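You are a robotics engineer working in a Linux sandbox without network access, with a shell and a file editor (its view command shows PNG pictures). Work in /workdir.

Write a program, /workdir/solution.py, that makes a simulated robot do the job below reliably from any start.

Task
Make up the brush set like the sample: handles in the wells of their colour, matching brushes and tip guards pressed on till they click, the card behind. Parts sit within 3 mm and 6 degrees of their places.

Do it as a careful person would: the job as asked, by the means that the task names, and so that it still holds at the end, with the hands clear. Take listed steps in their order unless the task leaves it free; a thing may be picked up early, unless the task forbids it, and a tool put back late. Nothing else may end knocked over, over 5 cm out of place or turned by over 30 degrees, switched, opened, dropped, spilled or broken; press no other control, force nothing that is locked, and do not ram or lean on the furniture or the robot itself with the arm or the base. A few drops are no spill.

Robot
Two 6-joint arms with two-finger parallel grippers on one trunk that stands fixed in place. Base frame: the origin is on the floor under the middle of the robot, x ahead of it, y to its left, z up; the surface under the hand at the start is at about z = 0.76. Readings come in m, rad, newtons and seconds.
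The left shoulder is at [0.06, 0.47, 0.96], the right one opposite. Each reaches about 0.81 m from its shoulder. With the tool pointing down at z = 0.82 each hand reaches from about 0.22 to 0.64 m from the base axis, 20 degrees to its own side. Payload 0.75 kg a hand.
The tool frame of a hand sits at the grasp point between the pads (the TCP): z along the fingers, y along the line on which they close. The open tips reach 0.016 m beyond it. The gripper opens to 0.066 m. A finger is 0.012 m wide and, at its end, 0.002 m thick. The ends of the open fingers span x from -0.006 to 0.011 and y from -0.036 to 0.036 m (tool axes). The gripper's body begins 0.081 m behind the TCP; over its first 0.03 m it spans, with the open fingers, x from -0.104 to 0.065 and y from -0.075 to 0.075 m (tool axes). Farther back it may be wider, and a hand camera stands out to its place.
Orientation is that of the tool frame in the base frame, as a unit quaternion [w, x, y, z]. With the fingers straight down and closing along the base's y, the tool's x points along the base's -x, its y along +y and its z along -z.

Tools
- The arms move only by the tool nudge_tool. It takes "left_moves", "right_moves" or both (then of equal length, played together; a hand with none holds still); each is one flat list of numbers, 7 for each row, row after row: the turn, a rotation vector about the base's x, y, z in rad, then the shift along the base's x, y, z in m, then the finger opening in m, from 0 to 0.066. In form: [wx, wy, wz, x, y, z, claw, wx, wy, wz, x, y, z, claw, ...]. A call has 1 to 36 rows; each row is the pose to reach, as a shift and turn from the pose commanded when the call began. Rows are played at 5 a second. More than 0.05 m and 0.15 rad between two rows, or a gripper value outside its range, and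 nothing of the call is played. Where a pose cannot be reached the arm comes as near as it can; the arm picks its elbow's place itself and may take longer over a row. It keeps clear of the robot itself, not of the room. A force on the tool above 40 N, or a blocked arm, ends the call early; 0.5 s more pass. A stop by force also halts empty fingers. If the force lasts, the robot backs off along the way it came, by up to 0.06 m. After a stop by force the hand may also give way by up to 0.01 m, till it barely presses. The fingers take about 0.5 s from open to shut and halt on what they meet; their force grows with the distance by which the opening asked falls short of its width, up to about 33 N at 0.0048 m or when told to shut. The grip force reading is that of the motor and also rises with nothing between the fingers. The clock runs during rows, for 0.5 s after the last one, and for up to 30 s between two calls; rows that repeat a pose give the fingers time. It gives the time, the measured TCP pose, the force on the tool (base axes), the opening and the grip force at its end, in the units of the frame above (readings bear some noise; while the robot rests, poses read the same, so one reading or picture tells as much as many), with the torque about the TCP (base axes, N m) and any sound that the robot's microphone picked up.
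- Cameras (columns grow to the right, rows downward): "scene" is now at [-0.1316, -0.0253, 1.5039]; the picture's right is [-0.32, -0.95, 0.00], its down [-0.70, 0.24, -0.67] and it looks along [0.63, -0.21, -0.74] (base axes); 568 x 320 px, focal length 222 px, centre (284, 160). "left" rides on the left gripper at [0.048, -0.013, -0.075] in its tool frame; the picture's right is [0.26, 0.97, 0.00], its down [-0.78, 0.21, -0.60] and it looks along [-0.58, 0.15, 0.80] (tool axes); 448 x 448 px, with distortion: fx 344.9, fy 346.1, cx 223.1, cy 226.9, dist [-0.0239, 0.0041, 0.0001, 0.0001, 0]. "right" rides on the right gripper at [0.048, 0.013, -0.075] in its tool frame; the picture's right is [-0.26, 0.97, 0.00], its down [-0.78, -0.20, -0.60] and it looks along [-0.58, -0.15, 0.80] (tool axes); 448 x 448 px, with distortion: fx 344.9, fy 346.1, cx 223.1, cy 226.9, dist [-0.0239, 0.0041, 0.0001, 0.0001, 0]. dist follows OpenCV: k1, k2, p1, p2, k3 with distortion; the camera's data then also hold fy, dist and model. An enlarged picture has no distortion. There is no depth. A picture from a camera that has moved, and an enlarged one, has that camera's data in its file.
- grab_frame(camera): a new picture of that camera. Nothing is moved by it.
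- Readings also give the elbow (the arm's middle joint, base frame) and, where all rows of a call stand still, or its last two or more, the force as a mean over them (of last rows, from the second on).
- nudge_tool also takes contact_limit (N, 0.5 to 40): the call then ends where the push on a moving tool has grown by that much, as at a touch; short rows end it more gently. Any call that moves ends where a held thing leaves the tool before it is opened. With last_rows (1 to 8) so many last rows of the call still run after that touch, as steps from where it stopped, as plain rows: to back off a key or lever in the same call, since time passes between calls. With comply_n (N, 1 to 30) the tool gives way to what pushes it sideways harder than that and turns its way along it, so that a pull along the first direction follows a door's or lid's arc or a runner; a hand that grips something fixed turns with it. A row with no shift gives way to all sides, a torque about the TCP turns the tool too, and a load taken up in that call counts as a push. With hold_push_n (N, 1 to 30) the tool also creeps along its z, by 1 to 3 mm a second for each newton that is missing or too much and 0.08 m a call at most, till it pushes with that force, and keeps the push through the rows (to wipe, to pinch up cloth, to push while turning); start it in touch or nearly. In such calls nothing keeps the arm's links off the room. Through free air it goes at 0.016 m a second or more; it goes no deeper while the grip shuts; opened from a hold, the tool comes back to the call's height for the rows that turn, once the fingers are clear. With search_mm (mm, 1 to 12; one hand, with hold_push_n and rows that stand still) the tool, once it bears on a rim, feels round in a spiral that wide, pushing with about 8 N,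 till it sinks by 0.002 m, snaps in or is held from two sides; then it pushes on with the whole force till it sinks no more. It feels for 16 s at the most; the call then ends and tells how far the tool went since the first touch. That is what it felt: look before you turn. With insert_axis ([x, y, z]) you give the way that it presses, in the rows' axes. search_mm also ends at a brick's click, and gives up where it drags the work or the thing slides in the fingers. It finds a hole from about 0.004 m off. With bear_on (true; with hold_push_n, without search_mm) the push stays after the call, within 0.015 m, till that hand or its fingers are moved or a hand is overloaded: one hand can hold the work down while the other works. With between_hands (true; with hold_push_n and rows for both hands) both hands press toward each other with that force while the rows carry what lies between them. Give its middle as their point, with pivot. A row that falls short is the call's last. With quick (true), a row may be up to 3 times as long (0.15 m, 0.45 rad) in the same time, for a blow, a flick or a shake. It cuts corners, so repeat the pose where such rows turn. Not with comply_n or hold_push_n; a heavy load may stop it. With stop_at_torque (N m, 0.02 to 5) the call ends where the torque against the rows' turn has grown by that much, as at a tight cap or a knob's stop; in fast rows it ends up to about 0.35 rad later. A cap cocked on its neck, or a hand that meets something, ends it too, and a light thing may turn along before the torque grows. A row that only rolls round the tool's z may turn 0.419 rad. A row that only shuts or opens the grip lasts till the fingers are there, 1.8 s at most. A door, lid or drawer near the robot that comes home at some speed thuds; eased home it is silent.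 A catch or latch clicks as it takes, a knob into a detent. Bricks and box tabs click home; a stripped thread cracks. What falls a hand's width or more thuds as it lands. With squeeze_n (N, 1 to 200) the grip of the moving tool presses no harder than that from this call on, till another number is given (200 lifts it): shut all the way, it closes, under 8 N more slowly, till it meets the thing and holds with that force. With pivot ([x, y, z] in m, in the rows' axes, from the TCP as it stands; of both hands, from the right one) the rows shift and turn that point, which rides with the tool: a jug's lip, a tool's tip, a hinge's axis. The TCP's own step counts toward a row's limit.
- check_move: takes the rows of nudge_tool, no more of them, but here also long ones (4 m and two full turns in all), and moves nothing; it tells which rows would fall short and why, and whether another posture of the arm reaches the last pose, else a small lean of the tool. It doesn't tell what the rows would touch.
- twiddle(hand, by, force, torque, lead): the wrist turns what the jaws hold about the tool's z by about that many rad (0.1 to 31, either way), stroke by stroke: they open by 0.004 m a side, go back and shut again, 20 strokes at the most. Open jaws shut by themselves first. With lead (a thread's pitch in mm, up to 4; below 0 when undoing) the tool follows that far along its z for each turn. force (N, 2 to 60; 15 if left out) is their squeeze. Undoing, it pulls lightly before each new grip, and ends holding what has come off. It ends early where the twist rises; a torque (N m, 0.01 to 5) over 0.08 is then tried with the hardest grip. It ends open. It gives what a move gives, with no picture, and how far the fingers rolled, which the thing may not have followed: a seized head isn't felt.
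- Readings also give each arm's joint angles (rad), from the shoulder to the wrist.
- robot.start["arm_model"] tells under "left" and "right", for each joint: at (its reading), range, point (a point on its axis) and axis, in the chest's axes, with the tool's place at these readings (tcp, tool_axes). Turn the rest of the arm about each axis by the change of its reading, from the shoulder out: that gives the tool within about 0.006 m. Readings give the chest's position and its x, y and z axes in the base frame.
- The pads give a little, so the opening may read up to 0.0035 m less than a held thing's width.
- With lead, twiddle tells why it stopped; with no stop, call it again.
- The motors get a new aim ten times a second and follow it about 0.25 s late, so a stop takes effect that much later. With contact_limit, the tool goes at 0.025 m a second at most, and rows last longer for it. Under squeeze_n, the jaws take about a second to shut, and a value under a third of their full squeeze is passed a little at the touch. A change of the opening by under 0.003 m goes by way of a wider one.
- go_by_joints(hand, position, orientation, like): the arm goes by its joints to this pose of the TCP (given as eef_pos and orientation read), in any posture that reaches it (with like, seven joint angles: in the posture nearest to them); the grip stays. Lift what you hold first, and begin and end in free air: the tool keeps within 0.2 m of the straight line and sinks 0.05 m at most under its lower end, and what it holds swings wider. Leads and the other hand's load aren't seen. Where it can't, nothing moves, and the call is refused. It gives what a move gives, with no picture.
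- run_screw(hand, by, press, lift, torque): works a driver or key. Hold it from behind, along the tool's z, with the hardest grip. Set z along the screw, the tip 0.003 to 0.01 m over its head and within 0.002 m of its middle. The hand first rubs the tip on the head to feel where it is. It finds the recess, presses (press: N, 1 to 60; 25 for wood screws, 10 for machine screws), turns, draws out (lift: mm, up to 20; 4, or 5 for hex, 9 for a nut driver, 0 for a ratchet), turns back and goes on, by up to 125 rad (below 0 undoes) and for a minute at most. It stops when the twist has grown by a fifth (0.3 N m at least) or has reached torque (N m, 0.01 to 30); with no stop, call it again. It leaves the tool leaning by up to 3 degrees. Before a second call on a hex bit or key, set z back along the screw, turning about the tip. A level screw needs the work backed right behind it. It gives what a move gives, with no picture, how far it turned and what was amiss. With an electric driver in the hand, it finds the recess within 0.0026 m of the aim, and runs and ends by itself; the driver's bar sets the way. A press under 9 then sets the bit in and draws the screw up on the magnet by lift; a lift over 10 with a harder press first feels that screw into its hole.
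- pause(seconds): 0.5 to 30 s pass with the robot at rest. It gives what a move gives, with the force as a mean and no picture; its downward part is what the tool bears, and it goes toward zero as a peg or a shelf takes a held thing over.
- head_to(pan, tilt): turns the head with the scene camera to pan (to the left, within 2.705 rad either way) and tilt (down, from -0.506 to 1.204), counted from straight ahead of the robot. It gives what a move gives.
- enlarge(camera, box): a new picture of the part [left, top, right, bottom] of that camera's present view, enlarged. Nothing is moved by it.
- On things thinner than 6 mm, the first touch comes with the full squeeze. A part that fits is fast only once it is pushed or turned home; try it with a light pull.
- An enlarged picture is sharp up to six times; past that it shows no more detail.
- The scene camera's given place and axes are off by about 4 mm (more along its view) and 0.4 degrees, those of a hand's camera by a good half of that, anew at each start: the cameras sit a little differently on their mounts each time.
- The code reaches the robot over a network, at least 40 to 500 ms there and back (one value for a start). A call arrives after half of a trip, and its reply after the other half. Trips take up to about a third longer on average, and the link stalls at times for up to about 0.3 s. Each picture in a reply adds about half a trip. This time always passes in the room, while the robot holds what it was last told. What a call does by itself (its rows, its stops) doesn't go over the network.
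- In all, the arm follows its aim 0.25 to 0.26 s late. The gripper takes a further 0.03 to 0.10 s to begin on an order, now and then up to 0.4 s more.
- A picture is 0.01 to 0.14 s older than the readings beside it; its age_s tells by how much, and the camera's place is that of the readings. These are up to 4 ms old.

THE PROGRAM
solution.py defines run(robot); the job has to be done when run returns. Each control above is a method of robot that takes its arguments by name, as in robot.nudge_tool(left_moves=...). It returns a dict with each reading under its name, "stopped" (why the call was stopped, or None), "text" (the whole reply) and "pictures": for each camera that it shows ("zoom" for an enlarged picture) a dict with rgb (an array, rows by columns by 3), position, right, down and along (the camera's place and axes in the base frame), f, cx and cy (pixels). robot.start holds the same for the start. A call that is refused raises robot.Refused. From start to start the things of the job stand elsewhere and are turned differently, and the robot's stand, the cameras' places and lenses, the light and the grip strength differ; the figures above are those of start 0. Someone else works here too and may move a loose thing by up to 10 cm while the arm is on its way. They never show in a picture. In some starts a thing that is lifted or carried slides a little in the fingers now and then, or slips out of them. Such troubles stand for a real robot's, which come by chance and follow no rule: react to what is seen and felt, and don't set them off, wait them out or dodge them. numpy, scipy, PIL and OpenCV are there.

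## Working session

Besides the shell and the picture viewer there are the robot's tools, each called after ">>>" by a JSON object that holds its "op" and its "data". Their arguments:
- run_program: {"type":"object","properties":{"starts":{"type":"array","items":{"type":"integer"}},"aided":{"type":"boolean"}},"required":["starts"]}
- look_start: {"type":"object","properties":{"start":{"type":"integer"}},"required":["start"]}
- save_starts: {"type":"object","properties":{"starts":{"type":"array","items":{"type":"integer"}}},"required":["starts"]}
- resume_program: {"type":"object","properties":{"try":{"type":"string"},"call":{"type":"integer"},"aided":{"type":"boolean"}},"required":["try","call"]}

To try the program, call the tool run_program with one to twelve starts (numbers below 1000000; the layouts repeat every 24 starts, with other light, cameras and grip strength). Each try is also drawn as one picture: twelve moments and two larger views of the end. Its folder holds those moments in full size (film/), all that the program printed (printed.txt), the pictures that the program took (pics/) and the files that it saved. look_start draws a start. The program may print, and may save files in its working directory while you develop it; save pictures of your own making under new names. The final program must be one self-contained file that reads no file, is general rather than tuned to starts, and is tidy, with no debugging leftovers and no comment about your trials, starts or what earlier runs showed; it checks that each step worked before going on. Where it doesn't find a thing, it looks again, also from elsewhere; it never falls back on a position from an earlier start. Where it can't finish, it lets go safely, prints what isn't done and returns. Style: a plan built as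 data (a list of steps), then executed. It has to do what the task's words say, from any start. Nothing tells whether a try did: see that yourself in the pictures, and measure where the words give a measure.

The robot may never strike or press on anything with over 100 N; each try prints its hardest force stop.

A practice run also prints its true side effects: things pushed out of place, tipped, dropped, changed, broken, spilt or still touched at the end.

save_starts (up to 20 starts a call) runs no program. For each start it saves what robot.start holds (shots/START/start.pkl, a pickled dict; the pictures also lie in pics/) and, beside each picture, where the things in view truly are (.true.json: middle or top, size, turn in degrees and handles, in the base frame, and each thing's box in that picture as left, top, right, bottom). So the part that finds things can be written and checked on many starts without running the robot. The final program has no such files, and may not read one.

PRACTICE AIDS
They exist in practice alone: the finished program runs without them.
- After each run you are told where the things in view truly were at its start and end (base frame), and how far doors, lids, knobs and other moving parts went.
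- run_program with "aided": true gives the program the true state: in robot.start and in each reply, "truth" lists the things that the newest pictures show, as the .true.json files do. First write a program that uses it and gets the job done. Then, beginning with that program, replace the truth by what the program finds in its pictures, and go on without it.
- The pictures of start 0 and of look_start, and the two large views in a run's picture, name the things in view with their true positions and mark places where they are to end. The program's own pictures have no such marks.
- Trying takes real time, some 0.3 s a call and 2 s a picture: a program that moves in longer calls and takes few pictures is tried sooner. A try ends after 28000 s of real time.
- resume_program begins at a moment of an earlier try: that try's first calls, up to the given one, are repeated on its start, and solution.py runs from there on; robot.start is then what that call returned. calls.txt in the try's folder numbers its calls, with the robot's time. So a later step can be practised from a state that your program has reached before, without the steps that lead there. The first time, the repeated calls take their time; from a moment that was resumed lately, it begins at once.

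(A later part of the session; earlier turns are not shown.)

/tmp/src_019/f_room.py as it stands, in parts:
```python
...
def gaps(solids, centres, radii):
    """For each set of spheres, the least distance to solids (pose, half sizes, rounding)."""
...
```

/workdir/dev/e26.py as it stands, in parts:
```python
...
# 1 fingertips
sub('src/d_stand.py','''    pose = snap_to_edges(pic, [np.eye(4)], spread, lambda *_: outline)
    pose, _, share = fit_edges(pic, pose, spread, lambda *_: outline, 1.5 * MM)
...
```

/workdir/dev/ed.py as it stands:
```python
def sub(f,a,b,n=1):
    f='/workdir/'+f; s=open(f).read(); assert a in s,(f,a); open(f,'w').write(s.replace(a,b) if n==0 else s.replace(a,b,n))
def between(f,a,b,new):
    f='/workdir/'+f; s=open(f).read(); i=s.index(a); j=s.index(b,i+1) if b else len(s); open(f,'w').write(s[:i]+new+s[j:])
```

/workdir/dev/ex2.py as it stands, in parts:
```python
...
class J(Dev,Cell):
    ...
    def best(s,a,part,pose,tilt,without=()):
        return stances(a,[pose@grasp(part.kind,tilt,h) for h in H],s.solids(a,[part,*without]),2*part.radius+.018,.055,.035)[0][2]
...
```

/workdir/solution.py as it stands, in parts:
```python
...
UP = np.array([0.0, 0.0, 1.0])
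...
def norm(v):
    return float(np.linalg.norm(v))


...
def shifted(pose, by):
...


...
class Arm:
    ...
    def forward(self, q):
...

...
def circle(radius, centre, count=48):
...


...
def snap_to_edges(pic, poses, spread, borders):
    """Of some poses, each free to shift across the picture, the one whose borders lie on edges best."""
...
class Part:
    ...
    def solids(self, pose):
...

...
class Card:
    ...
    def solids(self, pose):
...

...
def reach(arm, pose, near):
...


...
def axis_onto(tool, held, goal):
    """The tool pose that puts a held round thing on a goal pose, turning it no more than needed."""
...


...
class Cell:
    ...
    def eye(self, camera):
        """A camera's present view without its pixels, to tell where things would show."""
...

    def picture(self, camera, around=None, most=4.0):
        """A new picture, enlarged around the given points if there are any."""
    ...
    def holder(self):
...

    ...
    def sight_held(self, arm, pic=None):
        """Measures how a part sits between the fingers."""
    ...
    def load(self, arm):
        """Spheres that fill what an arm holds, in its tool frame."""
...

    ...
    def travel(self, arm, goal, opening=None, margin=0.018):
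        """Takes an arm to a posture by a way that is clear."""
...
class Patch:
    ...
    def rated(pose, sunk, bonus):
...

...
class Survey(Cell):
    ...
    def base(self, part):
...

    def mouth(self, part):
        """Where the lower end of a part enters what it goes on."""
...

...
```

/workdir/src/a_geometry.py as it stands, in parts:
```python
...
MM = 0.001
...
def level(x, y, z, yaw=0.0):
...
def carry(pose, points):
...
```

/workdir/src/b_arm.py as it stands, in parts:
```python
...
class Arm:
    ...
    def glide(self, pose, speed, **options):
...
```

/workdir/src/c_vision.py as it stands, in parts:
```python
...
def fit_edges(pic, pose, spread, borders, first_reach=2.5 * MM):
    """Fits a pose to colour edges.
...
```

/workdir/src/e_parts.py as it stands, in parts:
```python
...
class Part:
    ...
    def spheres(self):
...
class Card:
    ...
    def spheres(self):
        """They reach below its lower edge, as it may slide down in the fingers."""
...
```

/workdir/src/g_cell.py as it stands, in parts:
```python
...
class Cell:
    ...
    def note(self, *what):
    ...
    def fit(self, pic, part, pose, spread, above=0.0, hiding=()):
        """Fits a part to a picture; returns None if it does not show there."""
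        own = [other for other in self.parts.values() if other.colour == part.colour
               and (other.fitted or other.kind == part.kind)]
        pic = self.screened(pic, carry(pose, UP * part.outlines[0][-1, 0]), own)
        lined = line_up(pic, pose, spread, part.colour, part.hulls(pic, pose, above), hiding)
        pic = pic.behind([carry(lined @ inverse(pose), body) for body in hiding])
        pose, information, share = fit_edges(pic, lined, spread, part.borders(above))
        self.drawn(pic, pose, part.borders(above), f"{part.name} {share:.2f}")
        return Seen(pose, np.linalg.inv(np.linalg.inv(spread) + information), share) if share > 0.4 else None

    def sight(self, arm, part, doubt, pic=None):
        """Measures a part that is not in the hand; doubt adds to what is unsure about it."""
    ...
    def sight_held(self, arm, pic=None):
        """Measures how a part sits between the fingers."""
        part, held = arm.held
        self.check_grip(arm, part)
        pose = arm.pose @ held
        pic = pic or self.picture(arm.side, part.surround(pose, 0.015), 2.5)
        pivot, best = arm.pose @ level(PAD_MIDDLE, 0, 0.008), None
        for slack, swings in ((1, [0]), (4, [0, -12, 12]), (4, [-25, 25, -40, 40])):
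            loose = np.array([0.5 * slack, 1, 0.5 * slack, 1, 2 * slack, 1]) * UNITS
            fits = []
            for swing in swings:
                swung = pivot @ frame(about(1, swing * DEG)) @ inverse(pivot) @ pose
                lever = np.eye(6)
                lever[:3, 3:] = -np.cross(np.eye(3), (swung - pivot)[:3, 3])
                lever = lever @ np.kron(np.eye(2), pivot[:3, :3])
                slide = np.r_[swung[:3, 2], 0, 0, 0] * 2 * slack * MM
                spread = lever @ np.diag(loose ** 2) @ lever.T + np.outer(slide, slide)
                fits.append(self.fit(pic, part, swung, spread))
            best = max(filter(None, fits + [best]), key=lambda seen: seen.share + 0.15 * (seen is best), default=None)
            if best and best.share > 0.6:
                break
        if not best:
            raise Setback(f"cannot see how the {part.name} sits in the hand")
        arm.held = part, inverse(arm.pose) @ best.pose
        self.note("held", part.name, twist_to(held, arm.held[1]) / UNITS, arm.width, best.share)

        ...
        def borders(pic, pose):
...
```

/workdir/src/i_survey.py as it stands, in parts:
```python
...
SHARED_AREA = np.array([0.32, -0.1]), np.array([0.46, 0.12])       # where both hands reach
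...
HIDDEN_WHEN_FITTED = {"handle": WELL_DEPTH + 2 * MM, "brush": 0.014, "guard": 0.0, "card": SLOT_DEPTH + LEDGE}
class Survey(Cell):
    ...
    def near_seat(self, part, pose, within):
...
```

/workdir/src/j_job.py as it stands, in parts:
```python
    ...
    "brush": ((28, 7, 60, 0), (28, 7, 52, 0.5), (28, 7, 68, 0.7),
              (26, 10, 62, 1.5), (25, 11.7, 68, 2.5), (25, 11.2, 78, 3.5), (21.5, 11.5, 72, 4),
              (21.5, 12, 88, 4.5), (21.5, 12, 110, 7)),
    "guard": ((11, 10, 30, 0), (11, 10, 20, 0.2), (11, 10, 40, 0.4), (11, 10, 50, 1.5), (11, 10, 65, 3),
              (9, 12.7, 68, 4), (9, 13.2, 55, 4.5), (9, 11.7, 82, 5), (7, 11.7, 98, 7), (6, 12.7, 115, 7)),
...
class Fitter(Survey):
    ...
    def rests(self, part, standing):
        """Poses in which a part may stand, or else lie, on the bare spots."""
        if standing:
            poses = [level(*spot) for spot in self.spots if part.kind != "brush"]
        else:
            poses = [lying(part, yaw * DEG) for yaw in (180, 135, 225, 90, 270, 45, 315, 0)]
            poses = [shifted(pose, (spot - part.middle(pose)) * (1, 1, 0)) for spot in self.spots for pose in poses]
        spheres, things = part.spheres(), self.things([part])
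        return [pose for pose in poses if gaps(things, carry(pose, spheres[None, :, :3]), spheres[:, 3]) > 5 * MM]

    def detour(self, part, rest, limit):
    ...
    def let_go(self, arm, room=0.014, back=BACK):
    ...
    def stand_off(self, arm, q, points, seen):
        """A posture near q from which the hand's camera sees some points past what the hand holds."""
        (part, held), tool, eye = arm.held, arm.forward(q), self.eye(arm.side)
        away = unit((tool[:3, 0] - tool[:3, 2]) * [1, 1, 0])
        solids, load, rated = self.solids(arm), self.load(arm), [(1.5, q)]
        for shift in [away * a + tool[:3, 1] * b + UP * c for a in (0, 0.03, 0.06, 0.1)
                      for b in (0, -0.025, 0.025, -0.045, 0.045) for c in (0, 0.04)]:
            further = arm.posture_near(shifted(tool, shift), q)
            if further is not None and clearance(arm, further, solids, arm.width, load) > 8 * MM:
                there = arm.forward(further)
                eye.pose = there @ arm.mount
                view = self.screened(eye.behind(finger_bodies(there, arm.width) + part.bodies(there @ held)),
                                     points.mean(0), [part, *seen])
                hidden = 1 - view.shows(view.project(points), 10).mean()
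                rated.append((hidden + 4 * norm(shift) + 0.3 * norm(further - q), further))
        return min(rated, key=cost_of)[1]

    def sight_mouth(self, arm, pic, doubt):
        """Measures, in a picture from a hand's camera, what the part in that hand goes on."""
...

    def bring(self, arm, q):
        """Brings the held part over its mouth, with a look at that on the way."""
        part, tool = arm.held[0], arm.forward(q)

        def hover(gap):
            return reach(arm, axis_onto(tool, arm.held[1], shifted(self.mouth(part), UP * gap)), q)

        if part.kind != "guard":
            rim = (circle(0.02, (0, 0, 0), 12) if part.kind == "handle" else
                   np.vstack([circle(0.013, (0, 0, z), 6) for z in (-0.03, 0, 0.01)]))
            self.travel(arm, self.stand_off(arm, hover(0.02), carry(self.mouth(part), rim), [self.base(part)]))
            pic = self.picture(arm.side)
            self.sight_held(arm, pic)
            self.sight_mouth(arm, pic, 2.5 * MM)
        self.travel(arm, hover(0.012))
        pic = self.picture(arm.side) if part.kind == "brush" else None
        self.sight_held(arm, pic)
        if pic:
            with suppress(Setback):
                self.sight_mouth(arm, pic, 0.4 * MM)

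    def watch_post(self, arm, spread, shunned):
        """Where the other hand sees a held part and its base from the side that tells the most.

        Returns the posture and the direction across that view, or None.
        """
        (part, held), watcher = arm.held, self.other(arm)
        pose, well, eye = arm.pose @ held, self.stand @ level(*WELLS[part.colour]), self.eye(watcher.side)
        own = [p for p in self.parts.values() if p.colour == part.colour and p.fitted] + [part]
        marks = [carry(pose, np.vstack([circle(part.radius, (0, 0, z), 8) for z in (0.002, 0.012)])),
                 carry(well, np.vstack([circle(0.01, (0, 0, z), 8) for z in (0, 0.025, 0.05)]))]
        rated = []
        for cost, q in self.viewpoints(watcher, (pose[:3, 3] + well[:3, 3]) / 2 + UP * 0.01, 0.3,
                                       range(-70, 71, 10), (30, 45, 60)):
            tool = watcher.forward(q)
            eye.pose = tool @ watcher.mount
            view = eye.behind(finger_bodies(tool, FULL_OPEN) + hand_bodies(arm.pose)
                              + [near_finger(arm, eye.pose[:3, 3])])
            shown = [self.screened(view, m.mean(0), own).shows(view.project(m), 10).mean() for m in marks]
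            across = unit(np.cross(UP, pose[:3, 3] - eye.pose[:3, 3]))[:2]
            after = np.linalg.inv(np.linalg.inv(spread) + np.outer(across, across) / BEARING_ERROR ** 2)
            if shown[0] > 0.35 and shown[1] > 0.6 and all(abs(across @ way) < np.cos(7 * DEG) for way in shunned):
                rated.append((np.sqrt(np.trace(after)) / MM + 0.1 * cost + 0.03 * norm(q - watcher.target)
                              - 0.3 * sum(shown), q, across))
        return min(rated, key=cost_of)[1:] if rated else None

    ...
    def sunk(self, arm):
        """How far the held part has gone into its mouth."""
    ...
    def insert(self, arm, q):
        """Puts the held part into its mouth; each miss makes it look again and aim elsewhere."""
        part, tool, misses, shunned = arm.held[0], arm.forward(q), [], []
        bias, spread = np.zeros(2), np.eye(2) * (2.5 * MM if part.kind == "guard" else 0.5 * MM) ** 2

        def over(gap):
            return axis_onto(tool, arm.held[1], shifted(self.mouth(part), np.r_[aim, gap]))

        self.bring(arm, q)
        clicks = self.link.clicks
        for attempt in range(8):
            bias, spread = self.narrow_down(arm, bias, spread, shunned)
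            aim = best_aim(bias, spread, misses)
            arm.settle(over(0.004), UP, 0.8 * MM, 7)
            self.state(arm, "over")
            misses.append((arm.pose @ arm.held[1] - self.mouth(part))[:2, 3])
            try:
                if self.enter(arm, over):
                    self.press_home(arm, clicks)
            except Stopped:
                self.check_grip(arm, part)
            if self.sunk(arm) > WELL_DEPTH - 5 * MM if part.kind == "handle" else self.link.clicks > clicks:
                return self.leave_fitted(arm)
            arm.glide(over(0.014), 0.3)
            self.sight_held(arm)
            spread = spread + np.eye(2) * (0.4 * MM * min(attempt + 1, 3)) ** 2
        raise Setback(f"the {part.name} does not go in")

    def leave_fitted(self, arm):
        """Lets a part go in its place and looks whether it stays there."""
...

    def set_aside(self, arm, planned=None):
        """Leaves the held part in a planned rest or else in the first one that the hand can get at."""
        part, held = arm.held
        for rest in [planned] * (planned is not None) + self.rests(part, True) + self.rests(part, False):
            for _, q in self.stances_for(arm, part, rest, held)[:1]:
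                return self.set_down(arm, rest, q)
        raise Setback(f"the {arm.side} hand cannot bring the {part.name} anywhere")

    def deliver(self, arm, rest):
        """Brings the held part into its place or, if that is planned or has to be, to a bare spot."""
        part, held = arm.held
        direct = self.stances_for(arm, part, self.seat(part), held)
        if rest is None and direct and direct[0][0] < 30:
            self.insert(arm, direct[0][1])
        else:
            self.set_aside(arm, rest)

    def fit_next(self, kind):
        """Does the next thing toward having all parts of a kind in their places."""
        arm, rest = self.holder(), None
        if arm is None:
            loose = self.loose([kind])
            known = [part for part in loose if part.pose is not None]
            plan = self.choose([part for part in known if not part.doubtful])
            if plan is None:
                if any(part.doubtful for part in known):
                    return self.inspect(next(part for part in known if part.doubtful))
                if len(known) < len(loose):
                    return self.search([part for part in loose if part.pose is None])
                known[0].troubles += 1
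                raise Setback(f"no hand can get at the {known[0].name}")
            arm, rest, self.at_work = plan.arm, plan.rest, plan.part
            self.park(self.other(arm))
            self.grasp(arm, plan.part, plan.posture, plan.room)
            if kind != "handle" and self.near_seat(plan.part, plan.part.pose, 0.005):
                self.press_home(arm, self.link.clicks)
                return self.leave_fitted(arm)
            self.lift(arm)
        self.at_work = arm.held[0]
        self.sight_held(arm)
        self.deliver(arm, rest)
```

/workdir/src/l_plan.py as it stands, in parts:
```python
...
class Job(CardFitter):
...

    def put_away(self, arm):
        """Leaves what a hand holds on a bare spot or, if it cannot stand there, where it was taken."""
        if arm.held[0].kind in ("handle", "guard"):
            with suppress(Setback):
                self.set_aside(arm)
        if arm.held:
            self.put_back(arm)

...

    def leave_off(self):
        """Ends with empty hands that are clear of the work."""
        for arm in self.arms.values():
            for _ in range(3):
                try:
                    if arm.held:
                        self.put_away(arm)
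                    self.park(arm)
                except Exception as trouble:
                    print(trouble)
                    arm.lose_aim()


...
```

```bash
cd /workdir/dev; cat > e27.py <<'E'
from ed import *
# 2 slides and swings
sub('src/g_cell.py','''        pose, information, share = fit_edges(pic, lined, spread, part.borders(above))
''','''        fits = [fit_edges(pic, lined @ level(0, 0, slide * MM), spread, part.borders(above)) for slide in (0, 2, -2)]
        pose, information, share = max(fits, key=lambda fit: fit[2] + 0.12 * (fit is fits[0]))
''')
sub('src/g_cell.py','''        """Measures how a part sits between the fingers."""
''','''        """Measures how a part sits between the fingers; it is taken to have swung only if nothing else fits."""
''')
sub('src/g_cell.py','''        for slack, swings in ((1, [0]), (4, [0, -12, 12]), (4, [-25, 25, -40, 40])):
''','''        for slack, swings in ((1, [0]), (4, [0]), (4, [-12, 12]), (4, [-25, 25, -40, 40])):
''')
sub('src/g_cell.py','''            if best and best.share > 0.6:
''','''            if best and best.share > (0.5 if slack > 1 and part.kind != "handle" else 0.6):
''')
# 3 rests
sub('src/j_job.py','''        """Poses in which a part may stand, or else lie, on the bare spots."""
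''','''        """Poses in which a part may stand, or else lie, on the bare spots and short of the bench's edge."""
''')
sub('src/j_job.py','''        return [pose for pose in poses if gaps(things, carry(pose, spheres[None, :, :3]), spheres[:, 3]) > 5 * MM]
''','''        placed = [(pose, carry(pose, spheres[None, :, :3])) for pose in poses]
        return [pose for pose, centres in placed
                if gaps(things, centres, spheres[:, 3]) > 5 * MM and centres[..., 0].min() > SHARED_AREA[0][0] - 0.022]
''')
# 4 low grips
sub('src/j_job.py','''              (26, 10, 62, 1.5), (25, 11.7, 68, 2.5), (25, 11.2, 78, 3.5), (21.5, 11.5, 72, 4),
              (21.5, 12, 88, 4.5), (21.5, 12, 110, 7)),
''','''              (26, 10, 62, 1.5), (25, 11.7, 68, 2.5), (25, 11.2, 78, 3.5), (26, 12, 88, 4.5),
              (21.5, 11.5, 72, 6), (21.5, 12, 88, 7), (21.5, 12, 110, 7)),
''')
sub('src/j_job.py','''                return self.leave_fitted(arm)
            arm.glide(over(0.014), 0.3)
''','''                return self.leave_fitted(arm)
            if part.kind == "brush" and self.sunk(arm) > 9 * MM:
                return self.leave_for_new_grip(arm)
            arm.glide(over(0.014), 0.3)
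''')
sub('src/j_job.py','''    def set_aside(self, arm, planned=None):
''','''    def leave_for_new_grip(self, arm):
        """Leaves a brush standing in its handle, where the fingers bear on that before it is home."""
        part = arm.held[0]
        part.sunk = HIDDEN_WHEN_FITTED[part.kind]
        self.let_go(arm)
        self.sight(arm, part, 0)

    def set_aside(self, arm, planned=None):
''')
sub('src/j_job.py','''self.near_seat(plan.part, plan.part.pose, 0.005)''','''self.near_seat(plan.part, plan.part.pose, 0.008)''')
E
python3 e27.py; grep -n "near_seat" ../src/*.py
```

```text
../src/i_survey.py:34:    def near_seat(self, part, pose, within):
../src/i_survey.py:52:        if not self.near_seat(self.card, self.card.pose, 0.01):      # in its slot, the card hides the wells
../src/i_survey.py:106:        if not self.near_seat(part, part.pose, 0.06):
../src/i_survey.py:116:        if not self.near_seat(self.card, self.card.pose, 0.01):
../src/j_job.py:47:        solids = self.solids(arm, [part, self.near_seat(part, pose, 0.02) and self.base(part)], floor, PARK)
../src/j_job.py:346:        if not self.near_seat(part, part.pose, 0.008):
../src/j_job.py:390:            if kind != "handle" and self.near_seat(plan.part, plan.part.pose, 0.008):
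../src/k_card.py:236:        if self.near_seat(card, card.pose, 0.01):
```

```bash
cd /workdir/dev; cat > e28.py <<'E'
from ed import *
sub('src/j_job.py','''        """A posture near q from which the hand's camera sees some points past what the hand holds."""
''','''        """A posture near q from which the hand's camera sees some points past what the hand holds, or None."""
''')
sub('src/j_job.py','''solids, load, rated = self.solids(arm), self.load(arm), [(1.5, q)]''','''solids, load, rated = self.solids(arm), self.load(arm), []''')
sub('src/j_job.py','''                rated.append((hidden + 4 * norm(shift) + 0.3 * norm(further - q), further))
        return min(rated, key=cost_of)[1]
''','''                if hidden < 0.9:
                    rated.append((hidden + 4 * norm(shift) + 0.3 * norm(further - q), further))
        self.note("stand off", len(rated), min(rated, key=cost_of, default=[None])[0])
        return min(rated, key=cost_of)[1] if rated else None
''')
between('src/j_job.py','    def bring(self, arm, q):','    def watch_post(','''    def look_ahead(self, arm, q):
        """Measures the mouth with the camera of the hand that holds the part; tells whether that could be done."""
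        part = arm.held[0]
        rim = (circle(0.02, (0, 0, 0), 12) if part.kind == "handle" else
               np.vstack([circle(0.013, (0, 0, z), 6) for z in (-0.03, 0, 0.01)]))
        post = self.stand_off(arm, q, carry(self.mouth(part), rim), [self.base(part)])
        if post is None:
            return False
        self.travel(arm, post)
        pic = self.picture(arm.side)
        self.sight_held(arm, pic)
        try:
            self.sight_mouth(arm, pic, 2.5 * MM)
        except Setback:
            if not part.troubles:
                raise
            return False
        return True

    def bring(self, arm, q):
        """Brings the held part over its mouth; gives the spread of where that is."""
        part, tool = arm.held[0], arm.forward(q)

        def hover(gap):
            return reach(arm, axis_onto(tool, arm.held[1], shifted(self.mouth(part), UP * gap)), q)

        seen = part.kind != "guard" and self.look_ahead(arm, hover(0.02))
        self.travel(arm, hover(0.012))
        pic = self.picture(arm.side) if part.kind == "brush" else None
        self.sight_held(arm, pic)
        if pic and seen:
            with suppress(Setback):
                self.sight_mouth(arm, pic, 0.4 * MM)
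        return np.eye(2) * (0.5 * MM if seen else 2.5 * MM) ** 2

''')
sub('src/j_job.py','''        bias, spread = np.zeros(2), np.eye(2) * (2.5 * MM if part.kind == "guard" else 0.5 * MM) ** 2

        def over(gap):
            return axis_onto(tool, arm.held[1], shifted(self.mouth(part), np.r_[aim, gap]))

        self.bring(arm, q)
        clicks = self.link.clicks
''','''        bias, spread, clicks = np.zeros(2), self.bring(arm, q), self.link.clicks

        def over(gap):
            return axis_onto(tool, arm.held[1], shifted(self.mouth(part), np.r_[aim, gap]))

''')
# put_away and put_back move to the Fitter
s=open('/workdir/src/l_plan.py').read(); i=s.index('    def put_away('); k=s.index('    def leave_off(')
block=s[i:k]; open('/workdir/src/l_plan.py','w').write(s[:i]+s[k:])
sub('src/j_job.py','    def deliver(self, arm, rest):',block+'    def deliver(self, arm, rest):')
sub('src/j_job.py','''        arm, rest = self.holder(), None
        if arm is None:
''','''        arm, rest = self.holder(), None
        if arm and arm.held[0].kind != kind:
            return self.put_away(arm)
        if arm is None:
''')
E
python3 e28.py; python3 build.py; python3 lint.py; awk 'length>118' ../solution.py; grep -n "def fit_next" -A32 ../src/j_job.py
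```

```text
2426 lines
unused def run 2405
default never overridden __init__ outlines
    poses = [snap_to_edges(pic, [level(*ray * depth * MM)], spread, lambda *_: outline) for depth in range(-12, 13, 2)]
                if gaps(things, centres, spheres[:, 3]) > 5 * MM and centres[..., 0].min() > SHARED_AREA[0][0] - 0.022]
411:    def fit_next(self, kind):
412-        """Does the next thing toward having all parts of a kind in their places."""
413-        arm, rest = self.holder(), None
414-        if arm and arm.held[0].kind != kind:
415-            return self.put_away(arm)
416-        if arm is None:
417-            loose = self.loose([kind])
418-            known = [part for part in loose if part.pose is not None]
419-            plan = self.choose([part for part in known if not part.doubtful])
420-            if plan is None:
421-                if any(part.doubtful for part in known):
422-                    return self.inspect(next(part for part in known if part.doubtful))
423-                if len(known) < len(loose):
424-                    return self.search([part for part in loose if part.pose is None])
425-                known[0].troubles += 1
426-                raise Setback(f"no hand can get at the {known[0].name}")
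427-            arm, rest, self.at_work = plan.arm, plan.rest, plan.part
428-            self.park(self.other(arm))
429-            self.grasp(arm, plan.part, plan.posture, plan.room)
430-            if kind != "handle" and self.near_seat(plan.part, plan.part.pose, 0.008):
431-                self.press_home(arm, self.link.clicks)
432-                return self.leave_fitted(arm)
433-            self.lift(arm)
434-        self.at_work = arm.held[0]
435-        self.sight_held(arm)
436-        self.deliver(arm, rest)
437-
438-
```

```bash
cd /workdir/dev; cat > e29.py <<'E'
from ed import *
sub('src/d_stand.py','''    poses = [snap_to_edges(pic, [level(*ray * depth * MM)], spread, lambda *_: outline) for depth in range(-12, 13, 2)]
''','''    poses = [snap_to_edges(pic, [level(*ray * depth * MM)], spread, lambda *_: outline)
             for depth in range(-12, 13, 2)]
''')
sub('src/j_job.py','''        placed = [(pose, carry(pose, spheres[None, :, :3])) for pose in poses]
        return [pose for pose, centres in placed
                if gaps(things, centres, spheres[:, 3]) > 5 * MM and centres[..., 0].min() > SHARED_AREA[0][0] - 0.022]
''','''        placed = [(pose, carry(pose, spheres[None, :, :3])) for pose in poses]
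        return [pose for pose, centres in placed if gaps(things, centres, spheres[:, 3]) > 5 * MM
                and centres[..., 0].min() > SHARED_AREA[0][0] - 0.022]
''')
E
python3 e29.py; python3 build.py; awk 'length>118' ../solution.py; python3 build.py dev
```

```text
2427 lines
2544 lines
```

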